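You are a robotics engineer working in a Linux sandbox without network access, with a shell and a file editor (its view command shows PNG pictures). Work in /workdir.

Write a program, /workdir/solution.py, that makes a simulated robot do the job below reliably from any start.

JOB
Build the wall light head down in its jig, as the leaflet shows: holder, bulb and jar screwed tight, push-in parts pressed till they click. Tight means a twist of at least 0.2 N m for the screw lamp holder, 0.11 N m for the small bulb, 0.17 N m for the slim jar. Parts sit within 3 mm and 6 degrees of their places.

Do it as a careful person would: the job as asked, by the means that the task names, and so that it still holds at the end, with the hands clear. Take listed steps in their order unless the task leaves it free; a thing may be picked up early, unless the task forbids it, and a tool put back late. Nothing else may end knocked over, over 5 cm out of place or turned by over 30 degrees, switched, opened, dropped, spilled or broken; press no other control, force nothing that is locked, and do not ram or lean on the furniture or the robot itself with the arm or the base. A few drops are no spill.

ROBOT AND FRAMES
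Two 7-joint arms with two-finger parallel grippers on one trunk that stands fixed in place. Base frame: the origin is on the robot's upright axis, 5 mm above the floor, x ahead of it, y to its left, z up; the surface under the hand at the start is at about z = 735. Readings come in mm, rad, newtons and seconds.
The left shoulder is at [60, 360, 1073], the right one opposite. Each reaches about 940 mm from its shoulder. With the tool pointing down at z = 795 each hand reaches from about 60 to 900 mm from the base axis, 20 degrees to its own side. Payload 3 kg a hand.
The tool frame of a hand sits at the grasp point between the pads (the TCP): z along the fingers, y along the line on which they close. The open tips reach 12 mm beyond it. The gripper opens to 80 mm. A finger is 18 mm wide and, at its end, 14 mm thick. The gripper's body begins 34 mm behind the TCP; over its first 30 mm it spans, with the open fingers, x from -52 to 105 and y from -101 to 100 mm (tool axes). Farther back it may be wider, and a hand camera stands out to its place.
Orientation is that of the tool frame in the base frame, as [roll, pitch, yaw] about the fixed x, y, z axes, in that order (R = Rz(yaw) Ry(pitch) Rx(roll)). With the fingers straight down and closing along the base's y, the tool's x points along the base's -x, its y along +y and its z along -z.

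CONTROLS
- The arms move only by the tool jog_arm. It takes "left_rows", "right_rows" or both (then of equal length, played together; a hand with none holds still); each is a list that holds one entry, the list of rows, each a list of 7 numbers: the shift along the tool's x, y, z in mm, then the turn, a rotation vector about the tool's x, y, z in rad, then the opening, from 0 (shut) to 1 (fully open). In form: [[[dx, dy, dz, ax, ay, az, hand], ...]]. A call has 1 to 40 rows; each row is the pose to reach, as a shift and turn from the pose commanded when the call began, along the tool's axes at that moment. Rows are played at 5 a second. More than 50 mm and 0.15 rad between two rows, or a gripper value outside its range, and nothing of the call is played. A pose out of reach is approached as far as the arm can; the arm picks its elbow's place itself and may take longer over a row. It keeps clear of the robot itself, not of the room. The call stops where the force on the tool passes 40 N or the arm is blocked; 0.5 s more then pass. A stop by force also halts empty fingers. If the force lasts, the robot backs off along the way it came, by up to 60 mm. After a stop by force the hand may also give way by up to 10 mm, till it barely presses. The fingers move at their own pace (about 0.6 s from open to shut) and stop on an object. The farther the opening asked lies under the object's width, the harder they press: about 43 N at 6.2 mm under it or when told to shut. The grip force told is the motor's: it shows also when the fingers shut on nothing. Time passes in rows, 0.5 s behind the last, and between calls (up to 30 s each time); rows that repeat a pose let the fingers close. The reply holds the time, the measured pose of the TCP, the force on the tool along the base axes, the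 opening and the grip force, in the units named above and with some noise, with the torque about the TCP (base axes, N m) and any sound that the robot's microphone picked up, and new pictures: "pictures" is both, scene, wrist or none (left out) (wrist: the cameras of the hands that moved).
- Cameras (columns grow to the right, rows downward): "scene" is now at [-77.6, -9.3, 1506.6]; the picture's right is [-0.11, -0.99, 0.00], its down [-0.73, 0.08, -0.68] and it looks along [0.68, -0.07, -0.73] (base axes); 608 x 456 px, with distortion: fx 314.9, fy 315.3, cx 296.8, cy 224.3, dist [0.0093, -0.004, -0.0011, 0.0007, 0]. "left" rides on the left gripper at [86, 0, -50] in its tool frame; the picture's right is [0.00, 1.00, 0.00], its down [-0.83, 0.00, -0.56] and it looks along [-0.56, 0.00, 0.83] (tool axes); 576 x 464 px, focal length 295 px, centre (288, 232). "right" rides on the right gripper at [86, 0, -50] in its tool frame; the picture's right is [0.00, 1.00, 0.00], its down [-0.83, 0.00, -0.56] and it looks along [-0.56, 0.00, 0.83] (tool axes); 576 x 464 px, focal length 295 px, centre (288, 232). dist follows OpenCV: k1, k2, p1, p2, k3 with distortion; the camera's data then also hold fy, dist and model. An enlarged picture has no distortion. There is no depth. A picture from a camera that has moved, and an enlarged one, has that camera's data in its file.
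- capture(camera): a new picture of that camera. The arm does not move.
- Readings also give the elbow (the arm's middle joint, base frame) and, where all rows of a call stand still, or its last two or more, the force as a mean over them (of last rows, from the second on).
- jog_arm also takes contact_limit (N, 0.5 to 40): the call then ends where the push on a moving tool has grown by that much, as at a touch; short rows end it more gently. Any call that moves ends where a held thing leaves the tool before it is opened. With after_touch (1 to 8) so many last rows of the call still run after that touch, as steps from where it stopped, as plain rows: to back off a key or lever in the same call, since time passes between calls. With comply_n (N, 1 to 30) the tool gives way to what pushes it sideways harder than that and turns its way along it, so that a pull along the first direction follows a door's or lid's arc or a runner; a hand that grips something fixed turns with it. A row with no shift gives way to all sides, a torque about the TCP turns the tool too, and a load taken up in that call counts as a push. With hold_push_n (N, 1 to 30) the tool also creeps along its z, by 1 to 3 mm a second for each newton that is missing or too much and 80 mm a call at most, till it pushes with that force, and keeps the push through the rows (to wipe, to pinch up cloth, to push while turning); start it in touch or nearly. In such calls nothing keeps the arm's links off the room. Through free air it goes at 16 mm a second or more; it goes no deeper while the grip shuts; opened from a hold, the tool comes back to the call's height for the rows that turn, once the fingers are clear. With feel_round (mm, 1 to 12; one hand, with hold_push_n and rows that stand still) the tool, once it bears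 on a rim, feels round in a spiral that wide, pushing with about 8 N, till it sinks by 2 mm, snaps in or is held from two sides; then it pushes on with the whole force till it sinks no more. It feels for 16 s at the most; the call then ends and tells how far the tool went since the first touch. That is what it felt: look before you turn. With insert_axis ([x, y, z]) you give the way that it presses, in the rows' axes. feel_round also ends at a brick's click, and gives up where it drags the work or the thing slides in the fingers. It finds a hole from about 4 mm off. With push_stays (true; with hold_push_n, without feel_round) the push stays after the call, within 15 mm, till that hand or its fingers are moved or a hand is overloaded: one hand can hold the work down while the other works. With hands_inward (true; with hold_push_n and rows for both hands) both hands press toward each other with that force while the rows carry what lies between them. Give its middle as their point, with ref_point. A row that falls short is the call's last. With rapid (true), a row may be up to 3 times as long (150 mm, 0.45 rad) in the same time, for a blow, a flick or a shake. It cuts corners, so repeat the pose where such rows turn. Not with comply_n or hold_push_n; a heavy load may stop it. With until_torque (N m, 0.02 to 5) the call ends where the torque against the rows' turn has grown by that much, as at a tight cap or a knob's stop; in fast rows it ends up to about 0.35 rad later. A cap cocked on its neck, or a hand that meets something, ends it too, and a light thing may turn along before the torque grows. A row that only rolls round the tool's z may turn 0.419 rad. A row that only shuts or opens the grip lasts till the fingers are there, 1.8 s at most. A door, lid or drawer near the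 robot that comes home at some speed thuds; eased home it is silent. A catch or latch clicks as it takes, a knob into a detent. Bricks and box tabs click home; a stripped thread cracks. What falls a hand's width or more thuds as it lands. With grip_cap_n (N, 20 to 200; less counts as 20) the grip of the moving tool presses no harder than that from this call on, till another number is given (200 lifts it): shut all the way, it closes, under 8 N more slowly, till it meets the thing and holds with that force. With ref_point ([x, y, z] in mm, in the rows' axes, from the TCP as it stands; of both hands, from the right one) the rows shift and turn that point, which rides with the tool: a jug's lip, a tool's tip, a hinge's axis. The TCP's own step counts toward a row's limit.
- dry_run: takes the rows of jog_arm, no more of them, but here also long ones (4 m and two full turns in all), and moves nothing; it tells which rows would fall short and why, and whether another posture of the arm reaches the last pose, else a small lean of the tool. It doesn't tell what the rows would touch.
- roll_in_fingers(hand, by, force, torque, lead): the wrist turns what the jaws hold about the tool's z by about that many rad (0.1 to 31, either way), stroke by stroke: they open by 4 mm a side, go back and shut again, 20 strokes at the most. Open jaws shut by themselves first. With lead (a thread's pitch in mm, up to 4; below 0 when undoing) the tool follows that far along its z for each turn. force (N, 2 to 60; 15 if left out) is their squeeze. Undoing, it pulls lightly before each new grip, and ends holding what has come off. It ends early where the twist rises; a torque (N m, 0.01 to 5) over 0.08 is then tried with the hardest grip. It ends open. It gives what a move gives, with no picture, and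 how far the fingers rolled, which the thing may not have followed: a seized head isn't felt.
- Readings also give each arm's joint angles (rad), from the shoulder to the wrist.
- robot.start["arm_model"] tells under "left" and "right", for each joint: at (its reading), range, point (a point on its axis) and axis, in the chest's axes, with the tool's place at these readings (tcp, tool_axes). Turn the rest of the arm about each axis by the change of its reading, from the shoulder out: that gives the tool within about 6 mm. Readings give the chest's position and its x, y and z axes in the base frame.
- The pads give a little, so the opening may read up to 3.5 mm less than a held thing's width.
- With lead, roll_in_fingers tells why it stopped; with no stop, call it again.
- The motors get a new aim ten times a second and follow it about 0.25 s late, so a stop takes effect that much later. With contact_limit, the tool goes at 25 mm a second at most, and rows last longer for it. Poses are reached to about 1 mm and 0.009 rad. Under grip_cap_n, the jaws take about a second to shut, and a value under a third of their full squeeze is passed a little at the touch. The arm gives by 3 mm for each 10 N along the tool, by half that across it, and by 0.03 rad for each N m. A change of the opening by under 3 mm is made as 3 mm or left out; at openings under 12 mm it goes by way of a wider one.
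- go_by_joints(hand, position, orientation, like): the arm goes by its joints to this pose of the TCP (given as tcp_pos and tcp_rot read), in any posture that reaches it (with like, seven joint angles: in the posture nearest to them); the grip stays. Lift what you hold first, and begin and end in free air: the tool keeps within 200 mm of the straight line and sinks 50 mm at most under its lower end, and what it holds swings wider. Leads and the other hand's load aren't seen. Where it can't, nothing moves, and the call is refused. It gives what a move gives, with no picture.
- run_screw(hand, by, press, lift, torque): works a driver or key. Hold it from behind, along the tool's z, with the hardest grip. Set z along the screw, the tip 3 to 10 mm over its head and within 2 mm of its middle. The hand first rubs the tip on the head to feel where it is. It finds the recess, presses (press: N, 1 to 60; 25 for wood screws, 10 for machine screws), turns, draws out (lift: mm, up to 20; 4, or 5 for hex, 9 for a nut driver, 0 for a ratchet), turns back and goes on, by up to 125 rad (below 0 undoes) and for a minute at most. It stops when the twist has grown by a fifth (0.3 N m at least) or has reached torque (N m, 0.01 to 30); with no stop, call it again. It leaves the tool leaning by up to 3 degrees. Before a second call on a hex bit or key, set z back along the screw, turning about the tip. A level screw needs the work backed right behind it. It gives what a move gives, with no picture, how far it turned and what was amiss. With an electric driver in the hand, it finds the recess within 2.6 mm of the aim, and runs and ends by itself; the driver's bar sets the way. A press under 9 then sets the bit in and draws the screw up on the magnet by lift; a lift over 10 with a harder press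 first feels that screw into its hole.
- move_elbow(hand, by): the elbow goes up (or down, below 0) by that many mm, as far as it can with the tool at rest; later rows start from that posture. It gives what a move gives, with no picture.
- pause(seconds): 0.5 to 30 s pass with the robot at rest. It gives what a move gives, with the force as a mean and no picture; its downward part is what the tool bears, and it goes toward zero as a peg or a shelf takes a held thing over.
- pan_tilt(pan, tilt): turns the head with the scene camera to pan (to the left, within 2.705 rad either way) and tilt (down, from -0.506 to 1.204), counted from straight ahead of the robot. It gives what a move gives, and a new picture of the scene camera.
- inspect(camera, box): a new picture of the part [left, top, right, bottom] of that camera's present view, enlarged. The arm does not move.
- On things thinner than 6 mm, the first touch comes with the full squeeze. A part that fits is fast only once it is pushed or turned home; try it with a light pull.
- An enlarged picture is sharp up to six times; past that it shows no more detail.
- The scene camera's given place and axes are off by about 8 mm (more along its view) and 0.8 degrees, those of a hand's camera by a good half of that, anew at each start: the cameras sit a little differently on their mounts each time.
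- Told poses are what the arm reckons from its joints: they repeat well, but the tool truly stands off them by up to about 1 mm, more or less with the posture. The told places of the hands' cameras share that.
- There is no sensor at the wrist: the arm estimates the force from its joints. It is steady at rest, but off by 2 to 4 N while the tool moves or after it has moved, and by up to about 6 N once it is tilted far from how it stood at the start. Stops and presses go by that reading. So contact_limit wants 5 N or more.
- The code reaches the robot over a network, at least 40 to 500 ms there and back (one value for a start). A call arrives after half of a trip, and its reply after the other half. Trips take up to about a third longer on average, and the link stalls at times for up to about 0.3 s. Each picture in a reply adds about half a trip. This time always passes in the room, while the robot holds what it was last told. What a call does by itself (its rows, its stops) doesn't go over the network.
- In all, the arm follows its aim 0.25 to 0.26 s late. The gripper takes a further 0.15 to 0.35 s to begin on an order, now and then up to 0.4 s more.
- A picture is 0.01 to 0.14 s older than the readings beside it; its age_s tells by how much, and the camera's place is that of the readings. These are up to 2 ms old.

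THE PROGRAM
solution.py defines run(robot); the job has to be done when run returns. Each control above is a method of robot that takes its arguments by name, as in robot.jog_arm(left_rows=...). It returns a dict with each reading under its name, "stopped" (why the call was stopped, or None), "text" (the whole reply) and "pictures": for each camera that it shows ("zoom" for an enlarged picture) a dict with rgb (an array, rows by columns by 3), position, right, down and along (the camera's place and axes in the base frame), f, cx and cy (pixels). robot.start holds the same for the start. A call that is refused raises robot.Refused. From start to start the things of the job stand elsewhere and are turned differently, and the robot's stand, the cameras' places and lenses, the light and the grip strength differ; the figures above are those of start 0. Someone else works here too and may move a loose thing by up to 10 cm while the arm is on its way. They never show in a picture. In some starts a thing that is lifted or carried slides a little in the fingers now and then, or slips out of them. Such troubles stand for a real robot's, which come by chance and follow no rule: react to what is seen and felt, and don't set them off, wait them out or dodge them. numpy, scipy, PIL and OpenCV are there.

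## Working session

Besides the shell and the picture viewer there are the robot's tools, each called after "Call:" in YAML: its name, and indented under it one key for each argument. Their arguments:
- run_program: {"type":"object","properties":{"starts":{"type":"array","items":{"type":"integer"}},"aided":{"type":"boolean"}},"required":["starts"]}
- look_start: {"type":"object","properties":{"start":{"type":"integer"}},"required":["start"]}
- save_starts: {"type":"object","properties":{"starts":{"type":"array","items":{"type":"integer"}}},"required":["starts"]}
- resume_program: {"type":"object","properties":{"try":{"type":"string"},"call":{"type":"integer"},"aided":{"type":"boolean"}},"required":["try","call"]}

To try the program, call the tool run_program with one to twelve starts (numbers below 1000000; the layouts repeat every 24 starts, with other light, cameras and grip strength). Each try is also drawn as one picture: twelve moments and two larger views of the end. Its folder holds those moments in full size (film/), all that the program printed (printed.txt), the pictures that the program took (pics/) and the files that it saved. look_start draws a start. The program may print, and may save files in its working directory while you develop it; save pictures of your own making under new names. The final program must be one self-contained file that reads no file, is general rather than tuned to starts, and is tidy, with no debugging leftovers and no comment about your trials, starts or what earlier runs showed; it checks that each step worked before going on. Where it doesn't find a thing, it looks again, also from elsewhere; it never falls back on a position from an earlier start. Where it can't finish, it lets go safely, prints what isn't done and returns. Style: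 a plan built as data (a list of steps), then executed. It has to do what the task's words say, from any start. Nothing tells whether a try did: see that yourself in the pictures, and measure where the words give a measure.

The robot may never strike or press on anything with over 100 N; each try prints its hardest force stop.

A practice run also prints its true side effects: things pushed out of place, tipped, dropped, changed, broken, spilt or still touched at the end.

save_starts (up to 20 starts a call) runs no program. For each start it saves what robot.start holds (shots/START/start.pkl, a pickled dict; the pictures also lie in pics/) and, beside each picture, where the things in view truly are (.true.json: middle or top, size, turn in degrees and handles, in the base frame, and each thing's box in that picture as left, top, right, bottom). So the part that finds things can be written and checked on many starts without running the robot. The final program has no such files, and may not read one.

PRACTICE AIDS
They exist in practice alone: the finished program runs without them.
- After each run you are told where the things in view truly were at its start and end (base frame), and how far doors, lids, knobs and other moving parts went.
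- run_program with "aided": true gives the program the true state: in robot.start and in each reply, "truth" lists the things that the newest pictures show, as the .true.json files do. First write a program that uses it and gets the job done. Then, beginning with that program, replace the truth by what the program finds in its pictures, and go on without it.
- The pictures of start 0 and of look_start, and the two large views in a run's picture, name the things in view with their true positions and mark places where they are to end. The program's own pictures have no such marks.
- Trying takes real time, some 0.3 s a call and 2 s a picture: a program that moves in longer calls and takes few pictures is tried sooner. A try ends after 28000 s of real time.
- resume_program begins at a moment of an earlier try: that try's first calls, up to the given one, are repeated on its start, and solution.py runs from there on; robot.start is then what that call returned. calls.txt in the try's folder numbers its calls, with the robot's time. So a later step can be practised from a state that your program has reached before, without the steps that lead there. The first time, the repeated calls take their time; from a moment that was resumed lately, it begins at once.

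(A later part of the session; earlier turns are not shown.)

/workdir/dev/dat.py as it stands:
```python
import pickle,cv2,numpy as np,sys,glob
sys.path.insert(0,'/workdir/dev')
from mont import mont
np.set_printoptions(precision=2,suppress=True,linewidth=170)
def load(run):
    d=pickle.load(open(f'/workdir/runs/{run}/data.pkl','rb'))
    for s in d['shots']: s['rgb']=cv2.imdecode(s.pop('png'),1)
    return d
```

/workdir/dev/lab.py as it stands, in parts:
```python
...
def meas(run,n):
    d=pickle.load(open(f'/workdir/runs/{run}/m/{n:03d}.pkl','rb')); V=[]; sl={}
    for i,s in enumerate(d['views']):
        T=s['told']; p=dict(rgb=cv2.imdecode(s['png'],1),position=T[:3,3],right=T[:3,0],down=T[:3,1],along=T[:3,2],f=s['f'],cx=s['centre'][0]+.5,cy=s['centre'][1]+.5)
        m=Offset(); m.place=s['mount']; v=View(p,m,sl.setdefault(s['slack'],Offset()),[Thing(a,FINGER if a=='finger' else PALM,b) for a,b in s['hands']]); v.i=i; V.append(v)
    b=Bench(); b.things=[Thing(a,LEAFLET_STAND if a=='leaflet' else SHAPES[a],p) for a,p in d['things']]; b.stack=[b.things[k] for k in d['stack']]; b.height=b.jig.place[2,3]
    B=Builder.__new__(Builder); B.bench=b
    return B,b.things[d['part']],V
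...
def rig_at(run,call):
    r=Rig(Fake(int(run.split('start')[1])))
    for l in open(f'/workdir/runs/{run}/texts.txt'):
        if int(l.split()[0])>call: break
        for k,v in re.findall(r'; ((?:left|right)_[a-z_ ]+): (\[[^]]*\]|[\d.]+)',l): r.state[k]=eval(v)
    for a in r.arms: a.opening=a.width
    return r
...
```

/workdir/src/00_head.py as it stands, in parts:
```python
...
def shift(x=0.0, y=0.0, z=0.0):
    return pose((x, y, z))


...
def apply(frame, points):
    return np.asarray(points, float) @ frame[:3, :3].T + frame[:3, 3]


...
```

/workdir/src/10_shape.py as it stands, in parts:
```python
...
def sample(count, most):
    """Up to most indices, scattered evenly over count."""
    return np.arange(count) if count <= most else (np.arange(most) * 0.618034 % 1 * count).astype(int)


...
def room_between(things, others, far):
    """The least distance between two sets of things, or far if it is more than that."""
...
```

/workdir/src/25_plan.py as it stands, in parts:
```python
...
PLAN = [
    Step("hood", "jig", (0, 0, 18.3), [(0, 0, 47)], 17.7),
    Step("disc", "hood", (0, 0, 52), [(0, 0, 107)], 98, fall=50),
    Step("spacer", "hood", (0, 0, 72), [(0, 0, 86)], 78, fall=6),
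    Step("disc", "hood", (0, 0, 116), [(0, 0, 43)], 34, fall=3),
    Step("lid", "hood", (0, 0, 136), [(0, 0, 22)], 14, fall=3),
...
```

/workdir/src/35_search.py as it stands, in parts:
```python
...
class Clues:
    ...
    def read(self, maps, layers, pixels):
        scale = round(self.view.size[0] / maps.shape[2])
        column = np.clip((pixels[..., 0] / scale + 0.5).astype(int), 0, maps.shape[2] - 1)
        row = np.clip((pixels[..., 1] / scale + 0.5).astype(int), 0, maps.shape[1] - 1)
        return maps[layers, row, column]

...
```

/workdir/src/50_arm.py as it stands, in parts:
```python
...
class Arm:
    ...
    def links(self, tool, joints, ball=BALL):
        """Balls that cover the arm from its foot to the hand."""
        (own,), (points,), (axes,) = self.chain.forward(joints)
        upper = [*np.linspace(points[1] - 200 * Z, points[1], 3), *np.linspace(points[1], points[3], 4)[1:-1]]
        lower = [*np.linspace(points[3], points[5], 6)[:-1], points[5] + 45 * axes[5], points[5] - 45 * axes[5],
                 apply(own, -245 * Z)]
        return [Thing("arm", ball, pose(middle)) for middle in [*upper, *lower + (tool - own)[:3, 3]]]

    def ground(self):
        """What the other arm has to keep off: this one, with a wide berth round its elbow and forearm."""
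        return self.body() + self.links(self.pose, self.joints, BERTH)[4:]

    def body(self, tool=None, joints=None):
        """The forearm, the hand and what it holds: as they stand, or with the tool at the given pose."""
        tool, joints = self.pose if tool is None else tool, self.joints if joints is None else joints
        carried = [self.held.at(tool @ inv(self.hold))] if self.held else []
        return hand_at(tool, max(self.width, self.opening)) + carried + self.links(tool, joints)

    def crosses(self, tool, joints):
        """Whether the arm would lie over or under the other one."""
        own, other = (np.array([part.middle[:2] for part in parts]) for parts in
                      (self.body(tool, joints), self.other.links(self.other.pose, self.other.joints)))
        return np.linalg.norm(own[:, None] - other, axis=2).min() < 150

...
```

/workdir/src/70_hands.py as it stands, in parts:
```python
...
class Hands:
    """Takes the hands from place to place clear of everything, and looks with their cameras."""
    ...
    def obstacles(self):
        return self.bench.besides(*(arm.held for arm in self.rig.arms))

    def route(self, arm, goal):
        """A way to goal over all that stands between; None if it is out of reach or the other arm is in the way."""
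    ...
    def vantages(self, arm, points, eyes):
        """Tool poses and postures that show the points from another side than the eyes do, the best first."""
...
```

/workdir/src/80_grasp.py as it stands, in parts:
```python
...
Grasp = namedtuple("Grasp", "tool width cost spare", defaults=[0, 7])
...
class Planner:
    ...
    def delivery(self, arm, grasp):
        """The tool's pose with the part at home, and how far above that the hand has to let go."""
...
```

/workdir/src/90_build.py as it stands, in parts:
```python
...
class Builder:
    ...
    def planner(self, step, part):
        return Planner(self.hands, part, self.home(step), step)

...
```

```bash
cd /workdir && ./lg 020_start50 14 | head -50; echo; ./lg 020_start53 8 | head -70
```

```text
1115 ===== step 14 bulb t=1932 cpu=406
1125 m093 bulb 3 share 0.80 moved [ 0.7 -0.9 -0.2] 1.2deg truth err [ 0.2 -0.4 -0.4] tilt 90.1/90
1125 pick -> (inf None None None)
1125 pick -> (14.42 right <530.2 7.7 769.1|-18.9 8.1 -136.1> (G(w13.4 t104 z5) 28.58 <0.0 0.0 0.0|0.0 0.0 -25.8>))
1128 m094 bulb 1 share 0.70 moved [-0.4 -0.2 0.5] 0.1deg truth err [-0.2 -0.7 0.1] tilt 90.0/90
1130 # jog_arm right {'contact_limit': 7} touch F [ 0.6 1.5 -1. ] w 28.30
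1132 grip right 0 -> 0.00 20.10
1133 grip right 28.58 -> 29.00 0.20
1134 TROUBLE take the fingers did not close on the bulb as they should
1144 m095 bulb 3 share 0.31 moved [ 2.2 -3.9 1.5] 15.4deg truth err [-1. 0.4 3.6] tilt 90.6/76
1144 look_round bulb bulb
1184 m096 bulb 3 share 0.80 moved [-0.2 0.4 0.5] 1.2deg truth err [-0.7 -0.4 -0.5] tilt 75.4/76
1184 pick -> (inf None None None)
1184 pick -> (inf None None None)
1184 TROUBLE advance no hand can get at the bulb
1194 m097 bulb 3 share 0.84 moved [0.3 0.1 0.1] 0.1deg truth err [-0.4 -0.3 -0.3] tilt 75.4/76
1194 pick -> (inf None None None)
1194 pick -> (inf None None None)
1194 TROUBLE advance no hand can get at the bulb
1203 m098 bulb 3 share 0.83 moved [-0. 0. -0.1] 0.1deg truth err [-0.4 -0.2 -0.5] tilt 75.4/76
1203 pick -> (inf None None None)
1203 pick -> (inf None None None)
1203 TROUBLE advance no hand can get at the bulb
1212 m099 bulb 3 share 0.83 moved [-0.1 0.1 0.2] 0.1deg truth err [-0.5 -0.1 -0.3] tilt 75.4/76
1212 pick -> (inf None None None)
1212 pick -> (inf None None None)
1212 TROUBLE advance no hand can get at the bulb
1221 m100 bulb 3 share 0.83 moved [-0.2 -0.1 -0.1] 0.3deg truth err [-0.7 -0.3 -0.4] tilt 75.7/76
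1221 pick -> (inf None None None)
1221 pick -> (inf None None None)
1221 TROUBLE advance no hand can get at the bulb
1230 m101 bulb 3 share 0.83 moved [ 0.1 -0.2 -0. ] 0.3deg truth err [-0.6 -0.4 -0.5] tilt 75.4/76
1230 pick -> (inf None None None)
1230 pick -> (inf None None None)
1230 TROUBLE advance no hand can get at the bulb
1239 m102 bulb 3 share 0.83 moved [0.1 0.3 0. ] 0.0deg truth err [-0.6 -0.2 -0.5] tilt 75.4/76
1239 pick -> (inf None None None)
1239 pick -> (inf None None None)
1239 TROUBLE advance no hand can get at the bulb
1248 m103 bulb 3 share 0.84 moved [-0. -0.1 0.2] 0.0deg truth err [-0.6 -0.3 -0.3] tilt 75.4/76
1248 pick -> (inf None None None)
1248 pick -> (inf None None None)
1248 TROUBLE advance no hand can get at the bulb
1257 m104 bulb 3 share 0.84 moved [-0. 0.1 -0. ] 0.1deg truth err [-0.6 -0.2 -0.3] tilt 75.3/76
1257 pick -> (inf None None None)
1257 pick -> (inf None None None)
1257 TROUBLE advance no hand can get at the bulb
1266 m105 bulb 3 share 0.84 moved [ 0. 0.1 -0. ] 0.1deg truth err [-0.6 -0.1 -0.3] tilt 75.4/76
1266 pick -> (inf None None None)
1266 pick -> (inf None None None)

573 ===== step 8 connector t=1088 cpu=290
573 pick -> (8.09 left <467.2 -130.3 759.4|-4.8 -26.6 63.8> (G(w20 t-90 z6) 25.00 <0.0 0.0 0.0|0.0 0.0 0.0>))
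573 pick -> (7.18 right <533.8 -220.6 762.4|-4.1 13.2 -152.3> (G(w20 t104 z13) 34.00 <0.0 0.0 0.0|0.0 0.0 0.0>))
585 m046 connector 3 share 0.73 moved [0.4 1.3 0. ] 1.5deg truth err [-0.1 0.5 0.2] tilt 89.5/90
585 pick -> (5.83 right <531.9 -220.0 759.2|-0.2 0.4 26.2> (G(w20 t-90 z16) 29.00 <0.0 0.0 0.0|0.0 0.0 0.0>))
589 m047 connector 1 share 0.74 moved [0.4 0.5 0.3] 0.4deg truth err [0.4 1. 0.6] tilt 89.9/90
592 grip right 0 -> 18.90 42.10
593 hand_over -> (3.21 right <565.0 240.0 914.9|58.3 18.4 -125.9> G(w20 t24 z41))
593 pass_on (3.21 right <565.0 240.0 914.9|58.3 18.4 -125.9> G(w20 t24 z41))
602 m048 connector 2 share 0.66 moved [ 0.9 -0.5 -0.3] 1.8deg truth err [ 0.6 -1.3 0.5] tilt 43.5/42
606 m049 connector 3 share 0.71 moved [-0.3 0.9 0. ] 1.7deg truth err [ 0.3 -0.4 0.5] tilt 42.4/42
612 grip left 0 -> 18.70 42.40
613 grip right 28 -> 27.90 0.10
614 insert (0.07 left <665.2 -10.7 868.2|24.5 -1.7 85.7> 0.00) connector
619 watch -> False
621 m050 connector 2 share 0.59 moved [0.7 1.2 5.3] 5.4deg truth err [0.8 1.9 5.4] tilt 5.4/0
624 m051 connector 2 share 0.61 moved [1.2 2.2 1.5] 5.0deg truth err [2.3 3.2 7.1] tilt 4.8/5
627 m052 connector 2 share 0.57 moved [ 0.3 -0.3 0.7] 1.2deg truth err [3.4 3.3 7.2] tilt 1.1/6
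627 lower connector left 0.00
632 # jog_arm left {'contact_limit': 7} STOP stopped in row 3 (left hand): the force on the tool passed its limit at 47 N (the readings are from after the stop); the commanded pose is now the measured
632 probed <2.1 2.2 16.2|0.3 -0.1 0.1>
633 # jog_arm left {'contact_limit': 9} touch F [-0.6 1.9 3.8] w 18.70
633 probed <2.6 2.4 16.4|0.7 -0.2 0.0>
636 # jog_arm left {'contact_limit': 7} touch F [0.1 1.4 2. ] w 18.70
636 probed <2.4 -0.5 16.3|-0.3 0.1 -0.0>
637 # jog_arm left {'contact_limit': 9} touch F [-0.4 0.6 2.5] w 18.70
637 probed <2.6 -0.6 16.4|-0.2 -0.1 -0.1>
640 # jog_arm left {'contact_limit': 7} touch F [0.4 1.7 2.4] w 18.70
640 probed <1.1 1.4 16.6|0.3 0.0 -0.1>
641 # jog_arm left {'contact_limit': 9} touch F [-0.1 0.7 1.8] w 18.70
641 probed <1.3 1.6 16.6|0.2 -0.1 0.2>
646 # jog_arm left {'contact_limit': 7} touch F [0.5 1.3 2.3] w 18.70
646 probed <-0.5 1.4 16.6|-0.1 0.1 0.1>
647 # jog_arm left {'contact_limit': 9} touch F [0.1 1.2 2.3] w 18.70
647 probed <0.0 1.0 16.6|0.2 -0.1 0.1>
651 # jog_arm left {'contact_limit': 7} touch F [-0.9 1.7 3.5] w 18.70
651 probed <-0.9 0.4 16.7|0.1 0.1 0.1>
652 # jog_arm left {'contact_limit': 9} touch F [-0.2 1.4 4.5] w 18.70
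652 probed <-0.9 0.4 16.7|0.1 0.1 0.1>
655 # jog_arm left {'contact_limit': 7} touch F [-0.6 2.7 2.1] w 18.70
655 probed <0.0 -0.7 16.6|-0.3 -0.0 -0.3>
656 # jog_arm left {'contact_limit': 9} touch F [-0.5 1.7 3.4] w 18.70
656 probed <0.5 -0.6 16.6|-0.1 -0.2 -0.3>
660 # jog_arm left {'contact_limit': 7} touch F [0.9 1.8 2.9] w 18.70
660 probed <1.2 -1.0 16.8|0.1 -0.0 0.1>
661 # jog_arm left {'contact_limit': 9} touch F [0.5 1.3 3.3] w 18.70
661 probed <1.8 -1.0 16.5|0.3 -0.2 0.1>
662 TROUBLE insert the connector caught on its way in
662 insert (2.69 left <664.6 -14.4 861.7|27.8 2.5 79.4> 2.76) connector
664 watch -> False
666 m053 connector 2 share 0.78 moved [-2.8 -3.1 -4.7] 5.4deg truth err [0.2 0.2 1.5] tilt 5.6/6
669 m054 connector 2 share 0.74 moved [0.8 1.2 1.2] 2.3deg truth err [1.1 1.8 3.4] tilt 1.9/1
669 lower connector left 2.76
674 # jog_arm left {'contact_limit': 7} touch F [-1.2 1.4 2.7] w 18.70
674 probed <-0.1 0.3 12.9|0.1 0.0 0.3>
675 # jog_arm left {'contact_limit': 9} touch F [-1.8 1.6 3.3] w 18.70
675 probed <-0.8 0.2 12.6|0.2 0.1 0.3>
678 # jog_arm left {'contact_limit': 7} touch F [0.5 1.8 2.7] w 18.70
678 probed <2.1 0.4 13.0|-0.3 -0.0 -0.2>
679 # jog_arm left {'contact_limit': 9} touch F [0.2 2.5 2.4] w 18.70
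679 probed <2.7 0.2 13.0|-0.1 -0.1 -0.2>
682 # jog_arm left {'contact_limit': 7} touch F [-0.4 1.9 2.8] w 18.70
682 probed <0.7 1.3 12.8|-0.1 0.2 0.2>
683 # jog_arm left {'contact_limit': 9} touch F [-0.5 0.4 3.1] w 18.70
683 probed <0.4 1.3 12.8|0.0 -0.0 0.1>
688 # jog_arm left {'contact_limit': 7} touch F [-1.1 1.5 3.3] w 18.70
688 probed <0.5 1.4 12.9|0.0 0.1 0.1>
689 # jog_arm left {'contact_limit': 9} touch F [-1.5 1. 2.7] w 18.70
689 probed <0.3 1.4 12.9|0.3 -0.3 0.0>
694 # jog_arm left {'contact_limit': 7} touch F [-0.4 1.9 2.1] w 18.70
```

```bash
cd /workdir && cat dev/lab.py; cat dev/hook.py 2>/dev/null | head -150; cat mk.sh
```

```text
import os
os.environ['OPENBLAS_NUM_THREADS']='1'
exec(open('/workdir/dev/dat.py').read())
import time
for f in sorted(glob.glob('/workdir/src/[0-9]*.py')): exec(compile(open(f).read(),f,'exec'))
def overlay(v,things,others=(),gamma=0.75,up=1,crop=None):
    im=(255*(v.rgb[...,::-1]/255)**gamma).astype('uint8')
    if up!=1: im=cv2.resize(im,None,fx=up,fy=up,interpolation=cv2.INTER_CUBIC)
    im=np.ascontiguousarray(im); allp=[]
    for t in things:
        p,n,_=v.contour(t,[o for o in [*things,*others] if o is not t],2000)
        for q in v.project(apply(t.place,p)):
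            q=(q+0.5)*up-0.5; allp.append(q); cv2.circle(im,(int(q[0]*16),int(q[1]*16)),10,(0,255,0),-1,cv2.LINE_AA,4)
    if crop and allp:
        a=np.array(allp); c=(a.min(0)+a.max(0))/2; h=(a.max(0)-a.min(0)).max()*0.6
        s=crop/(2*h); im=cv2.warpAffine(im,np.array([[s,0,crop/2-s*c[0]],[0,s,crop/2-s*c[1]]]),(crop,crop))
    im=np.ascontiguousarray(im[::-1,::-1]); cv2.putText(im,str(getattr(v,'i','')),(3,18),0,0.6,(0,255,255),2)
    return im
def slacks(views): return {v.slack:SLACK for v in views}
def edge_report(views,thing,others=(),reach=1.5,minn=12):
    """per circle / line: least-squares shift of the edge"""
    groups={}; sh=thing.shape
    for v in views:
        m=match(v,thing,others,reach,3000)
        if not m: continue
        miss,local=misses(m)
        push=np.column_stack([m.normals,-(m.normals*local[:,:2]).sum(1)/local[:,2]])*v.f/local[:,2:]
        own=push@(inv(v.camera)@thing.place)[:3,:3]; k=np.linalg.norm(own,axis=1); own/=k[:,None]; miss=miss/k
        for p,g,e,c in zip(m.points,own,miss,m.clear):
            if c<0.4: continue
            key=None
            for x,y,r0,z0,r1,z1,_ in sh.cones:
                r=np.hypot(p[0]-x,p[1]-y); o=unit([p[0]-x,p[1]-y,0])
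                if abs(r-r0)+abs(p[2]-z0)<1e-4: key=f'rim@{x:g},{y:g} r{r0:g} z{z0:g}'; row=[g@o,g[2],g[0]*(x!=0),g[1]*(x!=0)]; break
                if z1>p[2]>z0 and abs(r-r0-(r1-r0)*(p[2]-z0)/(z1-z0))<1e-4: key=f'side@{x:g},{y:g} r{r0:g} z{z0:g}'; row=[g@o,0,g[0]*(x!=0),g[1]*(x!=0)]
            if key is None:
                j=np.abs(sh.edges[:,:3]-p).sum(1).argmin(); t=sh.edges[j,3:6]
                if abs(t).max()<0.9999: key='mark'; row=[g@np.cross(t,Z),0,g[0],g[1]]
                else: key='line '+','.join('*' if abs(a)>0.5 else f'{b:g}' for a,b in zip(t,p)); row=[*(g*(1-abs(t))),0]
            groups.setdefault(key,[]).append((*row,-e))
    out=[]
    for k,g in sorted(groups.items()):
        g=np.array(g)
        if len(g)<minn: continue
        A,b=g[:,:4],g[:,4]; w=np.ones(len(b))
        for it in range(12):
            x=np.linalg.solve(A.T@(A*w[:,None])+0.01*w.sum()*np.eye(4),A.T@(w*b)); w=1/(1+((A@x-b)/0.15)**2)
        out.append(f"{k} n{len(g)}: {' '.join(f'{a:.2f}' for a in (x[:3] if k[0]=='l' else x if abs(x[2:]).sum() else x[:2]))} e{np.median(abs(A@x-b)):.2f}")
    print(thing.name,' | '.join(out))
def true_place(t,shape,mid=None):
    R=turn(t['yaw']*DEG*Z); return pose(t['centre'],R)@pose(-np.array(shape.middle if mid is None else mid))
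LONG={'hood':'cone hood','disc':'centring disc','spacer':'spacer tube','lid':'drilled lid','holder':'screw lamp holder','sleeve':'sealing sleeve','pipe':'bracket pipe','connector':'lever connector','cover':'bracket cover','plate':'wall plate','bulb':'small bulb','jar':'slim jar','collar':'trim collar','jig':'lamp jig'}
def rectify(v,place,o,ax,ay,rx,ry,scale,tick=10,gamma=0.6):
    xs=np.arange(rx[0],rx[1],1/scale); ys=np.arange(ry[1],ry[0],-1/scale)
    P=np.array(o,float)+xs[None,:,None]*np.array(ax)+ys[:,None,None]*np.array(ay)
    im=cv2.remap(v.rgb[...,::-1],v.project(apply(place,P)).astype('f4'),None,cv2.INTER_CUBIC)
    im=np.ascontiguousarray((255*(im/255)**gamma).astype('uint8'))
    for x in np.arange(np.ceil(rx[0]/tick)*tick,rx[1],tick):
        u=int(round((x-rx[0])*scale)); cv2.putText(im,f'{x:g}',(u-8,12),0,0.4,(0,255,255),1)
        for y in np.arange(np.ceil(ry[0]/tick)*tick,ry[1],tick):
            w=int(round((ry[1]-y)*scale)); cv2.circle(im,(u,w),1,(0,0,255),-1); cv2.putText(im,f'{y:g}',(0,w+4),0,0.4,(0,255,255),1)
    return im
def survey_views(run):
    d=load(run); M={h:Offset() for h in('left','right')}; V=[]
    for i,s in enumerate(d['shots']):
        a=s['rgb']; s['rgb']=joined(joined(a[:464,:576],a[:464,576:],1),joined(a[464:,:576],a[464:,576:],1),0)
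        T=s['told']; p=dict(rgb=s['rgb'],position=T[:3,3],right=T[:3,0],down=T[:3,1],along=T[:3,2],f=s['f'],cx=s['centre'][0]+.5,cy=s['centre'][1]+.5)
        v=View(p,M[s['hand']],Offset(),[t for h,w in s['widths'].items() for t in hand_at(s['tools'][h],w)]); v.tag=s['tag']; v.hand=s['hand']; v.i=i; V.append(v)
    return d,V,M
def meas(run,n):
    d=pickle.load(open(f'/workdir/runs/{run}/m/{n:03d}.pkl','rb')); V=[]; sl={}
    for i,s in enumerate(d['views']):
        T=s['told']; p=dict(rgb=cv2.imdecode(s['png'],1),position=T[:3,3],right=T[:3,0],down=T[:3,1],along=T[:3,2],f=s['f'],cx=s['centre'][0]+.5,cy=s['centre'][1]+.5)
        m=Offset(); m.place=s['mount']; v=View(p,m,sl.setdefault(s['slack'],Offset()),[Thing(a,FINGER if a=='finger' else PALM,b) for a,b in s['hands']]); v.i=i; V.append(v)
    b=Bench(); b.things=[Thing(a,LEAFLET_STAND if a=='leaflet' else SHAPES[a],p) for a,p in d['things']]; b.stack=[b.things[k] for k in d['stack']]; b.height=b.jig.place[2,3]
    B=Builder.__new__(Builder); B.bench=b
    return B,b.things[d['part']],V
def crop(v,things,point,radius,size=400,gamma=0.55,others=()):
    c=v.project(point); r=radius*v.f/norm(point-v.camera[:3,3]); s=size/2/r
    up=unit(v.project(point+Z)-c); R=s*np.array([[-up[1],up[0]],[-up[0],-up[1]]]); A=np.column_stack([R,size/2-R@c])
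    im=cv2.warpAffine((255*(v.rgb[...,::-1]/255)**gamma).astype('uint8'),A,(size,size),flags=cv2.INTER_CUBIC)
    for k,t in enumerate(things):
        p,n,_=v.contour(t,[o for o in [*things,*others] if o is not t],2000)
        for q in v.project(apply(t.place,p))@R.T+A[:,2]: cv2.circle(im,(int(q[0]*16),int(q[1]*16)),14,(0,255,0) if k==0 else (255,0,255),-1,cv2.LINE_AA,4)
    return im
import re
class Fake:
    class Refused(Exception): pass
    def __init__(s,n): s.start=pickle.load(open(f'/workdir/shots/{n%24}/start.pkl','rb'))
def rig_at(run,call):
    r=Rig(Fake(int(run.split('start')[1])))
    for l in open(f'/workdir/runs/{run}/texts.txt'):
        if int(l.split()[0])>call: break
        for k,v in re.findall(r'; ((?:left|right)_[a-z_ ]+): (\[[^]]*\]|[\d.]+)',l): r.state[k]=eval(v)
    for a in r.arms: a.opening=a.width
    return r
def last_m(run,name,k=-1,views=None):
    return int([m for m in re.findall(r' m(\d+) '+name+r' (\d+)',open(f'/workdir/runs/{run}/log.txt').read()) if views in (None,int(m[1]))][k][0])
def planner_at(run,n,step):
    B,p,V=meas(run,n); B.rig=Rig(Fake(int(run.split('start')[1]))); B.hands=Hands(B.rig,B.bench)
    B.measure(p,V,twins(p))
    if p.shape.round: p.place=p.place@turn(np.arctan2(p.place[2,1],p.place[2,0])*Z)
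    return B,p,V,B.planner(PLAN[step],p)
def gs(g): return f'w{g.width:g}t{np.arctan2(g.tool[2,0],-g.tool[2,2])/DEG:.0f}z{g.tool[2,3]:.0f}'
import json
def history(run,pt,lo,hi,radius,size=220,most=8):
    out=[]; pt=np.array(pt,float)
    for k in range(lo,hi+1):
        f=f'/workdir/runs/{run}/pics/{k:03d}_zoom.json'
        if not os.path.exists(f): continue
        j=json.load(open(f)); j['rgb']=np.zeros((464,576,3)); v=View(j,Offset(),Offset(),[])
        if v.inside(v.project(pt),10): out.append((k,f,v))
    ims=[]
    for i in sorted(set(np.linspace(0,len(out)-1,most).astype(int))):
        k,f,v=out[i]; v.rgb=cv2.imread(f[:-4]+'png')[...,::-1]; im=crop(v,[],pt,radius,size,0.8); cv2.putText(im,str(k),(3,18),0,0.6,(0,255,255),2); ims.append(im)
    return np.hstack(ims)
def overviews(run,lo,hi,state=0):
    """Views of the overviews that a run took between two calls"""
    st=pickle.load(open(f'/workdir/runs/{run}/state{state}.pkl','rb')); M=[Offset(),Offset()]
    for m,p in zip(M,st['mounts']): m.place=p
    V=[]; k=lo; P=lambda k:f'/workdir/runs/{run}/pics/{k:03d}_zoom.'
    while k<=hi:
        if all(os.path.exists(P(k+i)+'json') for i in range(4)) and abs(json.load(open(P(k)+'json'))['cx']-576)<9 and abs(json.load(open(P(k+3)+'json'))['cx'])<9:
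            j=json.load(open(P(k)+'json')); t=[cv2.imread(P(k+i)+'png')[...,::-1] for i in range(4)]
            j['rgb']=joined(joined(t[0],t[1],1),joined(t[2],t[3],1),0); r=rig_at(run,k)
            a=int(np.argmin([norm(a.eye-j['position']) for a in r.arms]))
            v=View(j,M[a],Offset(),[p for a in r.arms for p in hand_at(a.pose,a.width)]); v.i=k; V.append(v); k+=4
        else: k+=1
    return V
def bench_at(run,state):
    d=pickle.load(open(f'/workdir/runs/{run}/state{state}.pkl','rb')); b=Bench()
    b.things=[Thing(a,LEAFLET_STAND if a=='leaflet' else SHAPES[a],p) for a,p in d['things']]; b.stack=[b.things[k] for k in d['stack']]; b.height=d['height']; return b


# ================================================================ DEV HOOK
import pickle as _pk, time as _tm, re as _re, traceback as _tb, os as _os
np.set_printoptions(precision=2, suppress=True, linewidth=200)
_D = dict(depth=0, calls=0, t=0, n=0, f=None, step=-1, truth=[], builder=None)
def _s(a):
    if isinstance(a, np.ndarray) and a.shape == (4, 4): return '<' + ' '.join(f'{v:.1f}' for v in a[:3, 3]) + '|' + ' '.join(f'{v:.1f}' for v in [*(swing(Z * np.sign(a[2, 2] + 1e-9), a[:3, 2])[:2] / DEG), heading(a) / DEG]) + '>'
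    if isinstance(a, np.ndarray): return str(a.round(1)) if a.size < 8 else '.'
    if isinstance(a, (Arm, Thing)): return a.name
    if isinstance(a, Step): return a.part
    if isinstance(a, Grasp): return f'G(w{a.width} t{np.arctan2(a.tool[2, 0], -a.tool[2, 2]) / DEG:.0f} z{a.tool[2, 3]:.0f})'
    if isinstance(a, (float, np.floating)): return f'{a:.2f}'
    if isinstance(a, (tuple, list)): return '(' + ' '.join(map(_s, a)) + ')' if len(a) < 6 else f'[{len(a)}]'
    if isinstance(a, (View, Clues)): return 'v'
    return str(a)[:300]
def note(*a):
    if _D['f'] is None: _D['f'] = open('log.txt', 'a')
    print(f"{_D['calls']:4d} " + ' ' * _D['depth'] + ' '.join(map(_s, a)), file=_D['f'], flush=True)
def _trace(cls, *names, quiet=False):
    for name in names:
        def make(f, name):
            def g(self, *a, **k):
                if not quiet: note(name, *a)
                _D['depth'] += 1
                try: r = f(self, *a, **k)
                except Trouble as t:
                    if not getattr(t, 'told', 0): note('TROUBLE', name, t); t.told = 1
                    raise
                finally: _D['depth'] -= 1
                if quiet: note(name, *(a if quiet == 2 else ()), '->', r)
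                return r
            return g
        if hasattr(cls, name): setattr(cls, name, make(getattr(cls, name), name))
_trace(Builder, *[n for n, f in vars(Builder).items() if callable(f) and n not in 'home aim planner measure measure_held loose balls __init__ offset height attempt roll is_within persist recover'.split()])
_ln = Arm.line
def _l(self, goal, step=20):
    _ln(self, goal, step)
    if step == 10: note('  res', (self.pose - goal)[:3, 3], rotvec(self.pose @ inv(goal)) * 1000)
Arm.line = _l
_trace(Arm, 'nothing'); _trace(Planner, 'pick', 'hand_over', 'finishing', 'put_down', quiet=True); _trace(Hands, 'watch', quiet=True); _trace(Arm, 'probe', quiet=True)
_wm = Arm.would_meet
def _w(self, poses):
    r = _wm(self, poses); _D['calls'] += 1
    if r: note('WOULD MEET', self.name, poses[-1])
    return r
Arm.would_meet = _w
_lk = likeliest
def likeliest(clues, shape, *a):
    r = _lk(clues, shape, *a); note('find', [n for n in SHAPES if SHAPES[n] is shape][0], *r); return r
_call = Rig.call
_STD = None
def _c(self, control, **k):
    _D['calls'] += 1
    try: r = _call(self, control, **k)
    except Dropped: note('# DROP', control, self.state['stopped'], self.left.width, self.right.width); raise
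    _D['t'] = r.get('t', _D['t'])
    extra = {a: b for a, b in r.items() if a not in self.robot.start and 'allow a turn' not in a and 'stopped in' not in a and 'so far' not in a and a not in ('stopped', 'text', 'truth', 'pictures')}
    if 'truth' in r: _D['truth'] = r['truth']
    hand = k.get('hand') or ('left' if 'left_rows' in k else 'right')
    opts = {a: b for a, b in k.items() if 'rows' not in a and a != 'insert_axis'}
    if control == 'move_elbow': note('ELBOW', hand, np.array(r[hand + '_elbow']), np.array(r[hand + '_joint angles']), r['stopped'])
    if control != 'inspect' and (opts and r['stopped'] or r['stopped'] or any('mean' not in a for a in extra)):
        note('#', control, hand, str(opts), ('touch' if 'changed by' in r['stopped'] else 'STOP ' + str(r['stopped'])[:160]) if r['stopped'] else '', str({a: b for a, b in extra.items() if 'mean' not in a} or ''), 'F', np.array(r[hand + '_ft_force']), 'w', r[hand + '_grip_width'])
    if control != 'inspect':
        with open('texts.txt', 'a') as f: print(_D['calls'], control, opts, r['text'].replace('\n', ' ; '), file=f)
    return r
Rig.call = _c
_grip = Arm.grip
def _g(self, o, *a, **k):
    _grip(self, o, *a, **k); note('grip', self.name, o, '->', self.width, float(self.read('finger_force')))
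Arm.grip = _g
def _overlay(v, things, others):
    im = np.ascontiguousarray((255 * (v.rgb[..., ::-1] / 255) ** 0.7).astype('uint8'))
    for k, t in enumerate(things):
        p, n, _ = v.contour(t, [o for o in [*things, *others] if o is not t], 200)
        for q in v.project(apply(t.place, p)): cv2.circle(im, (int(q[0] * 16), int(q[1] * 16)), 12, (0, 255, 0) if k == 0 else (255, 0, 255), -1, cv2.LINE_AA, 4)
    up = v.camera[2, :2]
    return np.ascontiguousarray(im[::-1, ::-1] if up[1] > 0 else im)
_LONG = {'hood': 'cone hood', 'disc': 'centring disc', 'spacer': 'spacer tube', 'lid': 'drilled lid', 'holder': 'screw lamp holder', 'sleeve': 'sealing sleeve', 'pipe': 'bracket pipe', 'connector': 'lever connector', 'cover': 'bracket cover', 'plate': 'wall plate', 'bulb': 'small bulb', 'jar': 'slim jar', 'collar': 'trim collar', 'jig': 'lamp jig'}
_ov = Arm.overview
def _o(self):
    v = _ov(self); _os.makedirs('ov', exist_ok=True)
    _pk.dump(dict(png=cv2.imencode('.jpg', v.rgb, [1, 96, cv2.IMWRITE_JPEG_SAMPLING_FACTOR, cv2.IMWRITE_JPEG_SAMPLING_FACTOR_444])[1], told=v.told, f=v.f, centre=v.centre, arm=self.name, hands=[(h.name, h.place) for h in v.hands], truth=_D['truth']), open(f"ov/{_D['calls']:04d}.pkl", 'wb'))
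    return v
Arm.overview = _o
_measure = Builder.measure
def _m(self, part, views, *a, **k):
    before = part.place; _D['n'] += 1; _os.makedirs('m', exist_ok=True)
    if SAVE: _pk.dump(dict(part=self.bench.things.index(part), things=[(t.name, t.place) for t in self.bench.things], stack=[self.bench.things.index(t) for t in self.bench.stack],
        views=[dict(png=cv2.imencode('.jpg', v.rgb, [1, 96, cv2.IMWRITE_JPEG_SAMPLING_FACTOR, cv2.IMWRITE_JPEG_SAMPLING_FACTOR_444])[1], told=v.told, f=v.f, centre=v.centre, mount=v.mount.place, slack=id(v.slack), hands=[(h.name, h.place) for h in v.hands]) for v in views]), open(f"m/{_D['n']:03d}.pkl", 'wb'))
    r = _measure(self, part, views, *a, **k)
    tr = [t for t in _D['truth'] if t['name'] == _LONG.get(part.name)]
    tr = min(tr, key=lambda t: norm(t['centre'] - part.middle)) if tr else None
    note(f"m{_D['n']:03d}", part.name, len(views), 'share', r, 'moved', part.middle - apply(before, part.shape.middle), f'{norm(swing(before[:3, 2], part.place[:3, 2])) / DEG:.1f}deg',
         *(['truth err', part.middle - tr['centre'], f"tilt {np.arccos(part.place[2, 2]) / DEG:.1f}/{tr['tilt']}"] if tr else []))
    if views: cv2.imwrite(f"m/{_D['n']:03d}.jpg", np.hstack([_overlay(v, [part] + [t for t in self.bench.stack if t is not part], self.bench.things) for v in views]))
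    return r
Builder.measure = _m
def _save(b, tag):
    _pk.dump(dict(calls=_D['calls'], things=[(t.name, t.place) for t in b.bench.things], stack=[b.bench.things.index(t) for t in b.bench.stack], height=b.bench.height,
                  mounts=[a.mount.place for a in b.rig.arms], openings=[a.opening for a in b.rig.arms], start=_D['start']), open(f'state{tag}.pkl', 'wb'))
_carry = Builder.carry_out
def _co(self, step):
    i = [k for k, s in enumerate(PLAN) if s is step][0]
    if i < _D.get('first', 0) or i > LAST: return
    _save(self, i); note(f'===== step {i} {step.part} t={_D["t"]:.0f} cpu={_tm.process_time():.0f}'); _D['step'] = i
    if not any(t.name == step.host for t in self.bench.stack): return
    try: _carry(self, step)
    except Trouble as t:
        if not SKIP: raise
        note('SKIPPED', t); print('SKIPPED', step.part, t)
        for arm in self.rig.arms:
            if arm.held: self.hands.park(arm); self.bench.things.remove(arm.held); arm.held = None; arm.grip(80)
    _save(self, i + 1)
Builder.carry_out = _co
_look = Builder.look_about
def _la(self):
    _D['builder'] = self
    if not RESUME:
        _look(self); _pk.dump([(t.name, t.place) for t in self.bench.things], open('found.pkl', 'wb')); note('mounts', *[a.mount.place for a in self.rig.arms]); return
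    d = _D['resume']; self.rig.state.update(_D['now'])
    self.bench.things = [Thing(n, LEAFLET_STAND if n == 'leaflet' else SHAPES[n], p) for n, p in d['things']]
    self.bench.stack = [self.bench.things[k] for k in d['stack']]; self.bench.height = d['height']
    for a, m, o in zip(self.rig.arms, d['mounts'], d['openings']): a.mount.place, a.opening, a.aim = m, o, a.pose
Builder.look_about = _la
_tu = Builder.tidy_up
Builder.tidy_up = lambda self: RESUME or _tu(self)
class _Proxy:
    def __init__(s, r, start): s._r, s.start = r, start
    def __getattr__(s, n): return getattr(s._r, n)
_run = run
def run(robot):
    global RESUME
    _D['start'] = robot.start
    if robot.start['t'] > 5:
        import glob; best = 9
        for f in glob.glob('/workdir/runs/*/state*.pkl'):
            try: n = _pk.load(open(f, 'rb'))['calls'] if f.split('/')[-2].endswith(_os.getcwd().split('_')[-1]) else 0; dt = abs(float(_re.search(rf'^{n} ([\d.]+)', open(_os.path.dirname(f) + '/calls.txt').read(), _re.M)[1]) - robot.start['t'])
            except Exception: continue
            if dt < best: best, RESUME = dt, (f.split('/')[-2], int(f.split('state')[-1][:-4]))
    if RESUME:
        d = _D['resume'] = _pk.load(open(f'/workdir/runs/{RESUME[0]}/state{RESUME[1]}.pkl', 'rb'))
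        _D.update(first=RESUME[1], now=robot.start, start=d['start'], calls=d['calls']); robot = _Proxy(robot, d['start'])
    try: _run(robot)
    except Exception as e: note('CRASH'); print(_tb.format_exc(), file=_D['f'], flush=True); print('CRASH', repr(e)[:100])
    print('step', _D['step'], 't', round(_D['t']), 'cpu', round(_tm.process_time()), 'MB', __import__('resource').getrusage(0).ru_maxrss // 1000)
#!/bin/bash
# mk.sh [LAST] [try step]  -> dev solution.py ; mk.sh final -> clean
cd /workdir
cat src/*.py > solution.py
[ "$1" = final ] && exit
echo "SAVE = True; SKIP = ${SKIP:-0}; LAST = ${1:-99}; RESUME = $([ -n "$2" ] && echo "('$2', $3)" || echo None)" >> solution.py
cat dev/hook.py >> solution.py
[ -n "$2" ] && python3 -c "import pickle;print('call',pickle.load(open('runs/$2/state$3.pkl','rb'))['calls'])"
python3 -c "import solution" && python3 -m pyflakes solution.py 2>/dev/null
true
```

```bash
cd /workdir && ./lg 020_start53 8 "probed|touch F| res |probe ->|ELBOW" | sed -n 12,70p; ./rd 020_start53 right 612-622;  ./rd 020_start53 left 612-633; grep -c "watch -> False" runs/020*/log.txt runs/019*/log.txt
```

```text
585 pick -> (5.83 right <531.9 -220.0 759.2|-0.2 0.4 26.2> (G(w20 t-90 z16) 29.00 <0.0 0.0 0.0|0.0 0.0 0.0>))
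585 pick_up (5.83 right <531.9 -220.0 759.2|-0.2 0.4 26.2> (G(w20 t-90 z16) 29.00 <0.0 0.0 0.0|0.0 0.0 0.0>)) connector
585 take right connector G(w20 t-90 z16) 29.00 <0.0 0.0 0.0|0.0 0.0 0.0>
589 m047 connector 1 share 0.74 moved [0.4 0.5 0.3] 0.4deg truth err [0.4 1. 0.6] tilt 89.9/90
592 grip right 0 -> 18.90 42.10
593 advance connector 10
593 hand_over -> (3.21 right <565.0 240.0 914.9|58.3 18.4 -125.9> G(w20 t24 z41))
593 pass_on (3.21 right <565.0 240.0 914.9|58.3 18.4 -125.9> G(w20 t24 z41))
595 # move_elbow right {'hand': 'right', 'by': 100} {'right hand out of reach, approached as far as the arm can': 'row 1'} F [ 2.9 -2. -0.4] w 18.90
597 # move_elbow right {'hand': 'right', 'by': 100} {'right hand out of reach, approached as far as the arm can': 'row 1'} F [1.4 0.2 0.7] w 18.90
601 watch -> True
602 m048 connector 2 share 0.66 moved [ 0.9 -0.5 -0.3] 1.8deg truth err [ 0.6 -1.3 0.5] tilt 43.5/42
602 take left connector G(w20 t24 z41) 32
606 m049 connector 3 share 0.71 moved [-0.3 0.9 0. ] 1.7deg truth err [ 0.3 -0.4 0.5] tilt 42.4/42
612 grip left 0 -> 18.70 42.40
612 let_go right 8 [ 15.7 -50.1 29. ]
613 grip right 28 -> 27.90 0.10
614 advance connector 10
614 insert (0.07 left <665.2 -10.7 868.2|24.5 -1.7 85.7> 0.00) connector
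619 watch -> False
619 line_up connector left (0 0 22)
621 m050 connector 2 share 0.59 moved [0.7 1.2 5.3] 5.4deg truth err [0.8 1.9 5.4] tilt 5.4/0
624 m051 connector 2 share 0.61 moved [1.2 2.2 1.5] 5.0deg truth err [2.3 3.2 7.1] tilt 4.8/5
627 m052 connector 2 share 0.57 moved [ 0.3 -0.3 0.7] 1.2deg truth err [3.4 3.3 7.2] tilt 1.1/6
627 lower connector left 0.00
632 # jog_arm left {'contact_limit': 7} STOP stopped in row 3 (left hand): the force on the tool passed its limit at 47 N (the readings are from after the stop); the commanded pose is now the measured
633 # jog_arm left {'contact_limit': 9} touch F [-0.6 1.9 3.8] w 18.70
636 # jog_arm left {'contact_limit': 7} touch F [0.1 1.4 2. ] w 18.70
637 # jog_arm left {'contact_limit': 9} touch F [-0.4 0.6 2.5] w 18.70
640 # jog_arm left {'contact_limit': 7} touch F [0.4 1.7 2.4] w 18.70
641 # jog_arm left {'contact_limit': 9} touch F [-0.1 0.7 1.8] w 18.70
646 # jog_arm left {'contact_limit': 7} touch F [0.5 1.3 2.3] w 18.70
647 # jog_arm left {'contact_limit': 9} touch F [0.1 1.2 2.3] w 18.70
651 # jog_arm left {'contact_limit': 7} touch F [-0.9 1.7 3.5] w 18.70
652 # jog_arm left {'contact_limit': 9} touch F [-0.2 1.4 4.5] w 18.70
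655 # jog_arm left {'contact_limit': 7} touch F [-0.6 2.7 2.1] w 18.70
656 # jog_arm left {'contact_limit': 9} touch F [-0.5 1.7 3.4] w 18.70
660 # jog_arm left {'contact_limit': 7} touch F [0.9 1.8 2.9] w 18.70
661 # jog_arm left {'contact_limit': 9} touch F [0.5 1.3 3.3] w 18.70
662 TROUBLE insert the connector caught on its way in
662 advance connector 10
662 insert (2.69 left <664.6 -14.4 861.7|27.8 2.5 79.4> 2.76) connector
664 watch -> False
664 line_up connector left (0 0 22)
666 m053 connector 2 share 0.78 moved [-2.8 -3.1 -4.7] 5.4deg truth err [0.2 0.2 1.5] tilt 5.6/6
669 m054 connector 2 share 0.74 moved [0.8 1.2 1.2] 2.3deg truth err [1.1 1.8 3.4] tilt 1.9/1
669 lower connector left 2.76
674 # jog_arm left {'contact_limit': 7} touch F [-1.2 1.4 2.7] w 18.70
675 # jog_arm left {'contact_limit': 9} touch F [-1.8 1.6 3.3] w 18.70
678 # jog_arm left {'contact_limit': 7} touch F [0.5 1.8 2.7] w 18.70
679 # jog_arm left {'contact_limit': 9} touch F [0.2 2.5 2.4] w 18.70
682 # jog_arm left {'contact_limit': 7} touch F [-0.4 1.9 2.8] w 18.70
683 # jog_arm left {'contact_limit': 9} touch F [-0.5 0.4 3.1] w 18.70
688 # jog_arm left {'contact_limit': 7} touch F [-1.1 1.5 3.3] w 18.70
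689 # jog_arm left {'contact_limit': 9} touch F [-1.5 1. 2.7] w 18.70
694 # jog_arm left {'contact_limit': 7} touch F [-0.4 1.9 2.1] w 18.70
695 # jog_arm left {'contact_limit': 9} touch F [-1.3 1.5 2.1] w 18.70
700 # jog_arm left {'contact_limit': 7} touch F [0.2 1.8 1.7] w 18.70
701 # jog_arm left {'contact_limit': 9} touch F [-0.8 1.8 1.9] w 18.70
612 1173.5 [565.5 239.9 914.3] [2.365 0.827 -2.201] F [1.3 2.2 2.2] w 18.9 
613 1175.5 [565.4 239.9 914.5] [2.361 0.826 -2.203] F [1.2 2.1 2.4] w 27.9 
614 1177.7 [581.6 189.9 943.7] [2.361 0.826 -2.204] F [1.1 2.3 1.3] w 27.9 
616 1183.1 [503.8 -459.7 1051.5] [3.14 -0.204 3.14] F [2.8 1.1 0.0] w 27.9 
618 1187.5 [504.4 -459.0 1051.2] [3.14 -0.204 3.142] F [1.2 0.2 -0.5] w 27.9 
619 1192.1 [504.2 -459.2 1051.2] [3.14 -0.204 3.142] F [1.6 -0.1 0.2] w 27.9 
622 1195.3 [504.2 -459.2 1051.2] [3.14 -0.204 3.142] F [0.8 -0.2 -0.3] w 27.9 
612 1173.5 [573.4 261.5 928.7] [2.354 -0.836 -0.934] F [0.1 2.7 1.0] w 18.7 
613 1175.5 [573.5 261.4 928.6] [2.354 -0.836 -0.934] F [1.0 3.0 0.1] w 18.7 
614 1177.7 [573.5 261.4 928.6] [2.354 -0.836 -0.934] F [1.5 3.0 -0.2] w 18.7 
616 1183.1 [573.5 261.2 928.6] [2.354 -0.836 -0.934] F [0.8 2.3 1.5] w 18.7 
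618 1187.5 [623.4 113.1 993.2] [-2.995 -0.506 2.981] F [-0.2 2.4 0.9] w 18.7 
619 1192.1 [664.9 -11.0 900.3] [3.14 -0.427 1.5] F [-0.3 1.4 0.4] w 18.7 
622 1195.3 [664.6 -13.6 885.1] [-3.114 -0.518 1.48] F [-1.4 1.9 1.6] w 18.7 
625 1198.0 [664.5 -14.4 883.9] [-3.035 -0.463 1.403] F [0.4 2.2 1.2] w 18.7 
628 1200.7 [664.8 -15.3 878.7] [-3.021 -0.47 1.39] F [-0.7 3.1 9.3] w 18.7 
629 1201.9 [665.0 -15.6 878.5] [-3.018 -0.473 1.386] F [-1.0 2.4 16.6] w 18.7 
630 1203.0 [665.2 -15.7 878.2] [-3.023 -0.468 1.386] F [-3.0 1.6 25.7] w 18.7 
631 1204.1 [665.0 -15.3 877.3] [-3.014 -0.473 1.389] F [-3.8 2.5 35.5] w 18.7 
632 1205.6 [666.5 -16.5 877.9] [-3.02 -0.47 1.39] F [-1.6 1.1 7.1] w 18.7 
633 1207.2 [666.5 -17.0 878.1] [-3.028 -0.47 1.393] F [-0.6 1.9 3.8] w 18.7 
runs/020_start48/log.txt:0
runs/020_start49/log.txt:1
runs/020_start50/log.txt:2
runs/020_start51/log.txt:1
runs/020_start53/log.txt:5
runs/020_start58/log.txt:0
runs/020_start62/log.txt:1
runs/020_start69/log.txt:0
runs/019_start24/log.txt:0
runs/019_start26/log.txt:0
runs/019_start28/log.txt:1
runs/019_start30/log.txt:0
runs/019_start32/log.txt:20
runs/019_start34/log.txt:0
runs/019_start35/log.txt:2
runs/019_start38/log.txt:0
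runs/019_start41/log.txt:1
runs/019_start45/log.txt:0
runs/019_start46/log.txt:0
runs/019_start47/log.txt:0
```

```bash
cd /workdir && grep -B3 "watch -> False" runs/020*/log.txt | grep -vE "res |ELBOW|move_elbow|^--" | cut -c1-170; cat > dev/w1.py <<'E'
exec(open('/workdir/dev/lab.py').read())
import sys
r,n,call,hand,si=sys.argv[1],int(sys.argv[2]),int(sys.argv[3]),sys.argv[4],int(sys.argv[5])
B,p,V=meas(r,n); B.rig=rig_at(r,call); B.hands=H=Hands(B.rig,B.bench)
arm=getattr(B.rig,hand); arm.held=p; arm.held_width=arm.width; step=PLAN[si]
way=B.planner(step,p).delivery(arm,Grasp(arm.hold,arm.held_width))
foot=p.shape.points[p.shape.points[:,2]<12]; o=arm.other; o.opening=80
pts=apply(p.place,np.vstack([foot,foot-14*Z])); keep=arm.body(way.tool)+arm.body(shift(z=60)@arm.pose)
print('links',np.array([l.middle for l in arm.links(arm.pose,arm.joints)]).round())
vs=H.vantages(o,pts[sample(len(pts),40)],[arm.eye]); print(len(vs))
k=0
for g,j in vs:
    c=o.crosses(g,j)
    rooms=[round(room_between(o.body(g,j),ob,27)) for ob in (H.obstacles(),arm.ground(),keep)]
    if not c or min(rooms)>=27:
        print(g[:3,3].round(),(g@o.told)[:3,3].round(),c,rooms, (H.route(o,g) is not None) if min(rooms)>=27 and False else ''); k+=1
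        if k>40: break
E
python3 dev/w1.py 020_start53 50 619 left 8
```

```text
runs/020_start49/log.txt-1064  advance pin 15
runs/020_start49/log.txt-1064   is_home pin pin
runs/020_start49/log.txt-1066    watch -> True
runs/020_start49/log.txt:1068    watch -> False
runs/020_start50/log.txt- 715  advance connector 10
runs/020_start50/log.txt- 715   is_home connector connector
runs/020_start50/log.txt- 717    watch -> True
runs/020_start50/log.txt: 719    watch -> False
runs/020_start50/log.txt-1111  advance pin 15
runs/020_start50/log.txt-1111   is_home pin pin
runs/020_start50/log.txt-1113    watch -> True
runs/020_start50/log.txt:1115    watch -> False
runs/020_start51/log.txt-1178  advance bulb 16
runs/020_start51/log.txt-1178   is_home bulb bulb
runs/020_start51/log.txt-1181    watch -> True
runs/020_start51/log.txt:1183    watch -> False
runs/020_start53/log.txt- 613     grip right 28 -> 27.90 0.10
runs/020_start53/log.txt- 614  advance connector 10
runs/020_start53/log.txt- 614   insert (0.07 left <665.2 -10.7 868.2|24.5 -1.7 85.7> 0.00) connector
runs/020_start53/log.txt: 619    watch -> False
runs/020_start53/log.txt- 662    TROUBLE insert the connector caught on its way in
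runs/020_start53/log.txt- 662  advance connector 10
runs/020_start53/log.txt- 662   insert (2.69 left <664.6 -14.4 861.7|27.8 2.5 79.4> 2.76) connector
runs/020_start53/log.txt: 664    watch -> False
runs/020_start53/log.txt- 707    TROUBLE insert the connector caught on its way in
runs/020_start53/log.txt- 707  advance connector 10
runs/020_start53/log.txt- 707   insert (3.63 left <665.5 -11.3 865.0|25.1 0.9 83.2> 0.00) connector
runs/020_start53/log.txt: 709    watch -> False
runs/020_start53/log.txt- 729  advance connector 10
runs/020_start53/log.txt- 729   is_home connector connector
runs/020_start53/log.txt- 731    watch -> True
runs/020_start53/log.txt: 733    watch -> False
runs/020_start53/log.txt- 862  advance cover 12
runs/020_start53/log.txt- 862   is_home cover cover
runs/020_start53/log.txt- 864    watch -> True
runs/020_start53/log.txt: 866    watch -> False
runs/020_start62/log.txt-1004  advance pin 15
runs/020_start62/log.txt-1004   is_home pin pin
runs/020_start62/log.txt-1006    watch -> True
runs/020_start62/log.txt:1008    watch -> False
links [[  60.  360.  873.]
 [  60.  360.  973.]
 [  60.  360. 1073.]
 [ 142.  308. 1122.]
 [ 224.  255. 1171.]
 [ 306.  203. 1219.]
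 [ 364.  155. 1198.]
 [ 423.  107. 1177.]
 [ 482.   59. 1156.]
 [ 540.   12. 1135.]
 [ 632.   -9. 1127.]
 [ 566.  -63. 1100.]
 [ 657. -112. 1123.]]
353
[ 666. -220.  935.] [ 666. -273. 1018.] True [27, 27, 27] 
[ 606. -210.  937.] [ 535. -279.  933.] True [27, 27, 27] 
[465. -50. 908.] [373. -76. 933.] True [27, 27, 27] 
[445. -16. 902.] [373. -76. 933.] True [27, 27, 27] 
[488.  32. 963.] [ 408.   50. 1018.] True [27, 27, 27] 
[ 574. -199.  935.] [ 551. -247. 1018.] True [27, 27, 27] 
[ 726. -210.  937.] [ 796. -279.  933.] True [27, 27, 27] 
[467. -59. 907.] [373. -76. 933.] True [27, 27, 27] 
[ 522. -176.  901.] [ 431. -196.  933.] True [27, 27, 27] 
[ 823. -139.  912.] [ 901. -196.  933.] False [27, -11, 23] 
[ 502. -133.  908.] [ 431. -196.  933.] True [27, 27, 27] 
[445.  -1. 901.] [373.  58. 933.] True [27, 27, 27] 
[ 470. -111.  902.] [ 431. -196.  933.] True [27, 27, 27] 
[488. -49. 963.] [ 408.  -68. 1018.] True [27, 27, 27] 
[470.  94. 901.] [431. 179. 933.] True [27, 27, 27] 
[460. -55. 935.] [ 408.  -68. 1018.] True [27, 27, 27] 
[ 523. -123.  963.] [ 459. -174. 1018.] True [27, 27, 27] 
[502. 116. 907.] [431. 179. 933.] True [27, 27, 27] 
[523. 105. 963.] [ 459.  156. 1018.] True [27, 27, 27] 
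[464. -98. 901.] [373. -76. 933.] True [27, 27, 27] 
[ 573. -192.  908.] [ 535. -279.  933.] True [27, 27, 27] 
[ 501. -140.  935.] [ 459. -174. 1018.] True [27, 27, 27] 
```

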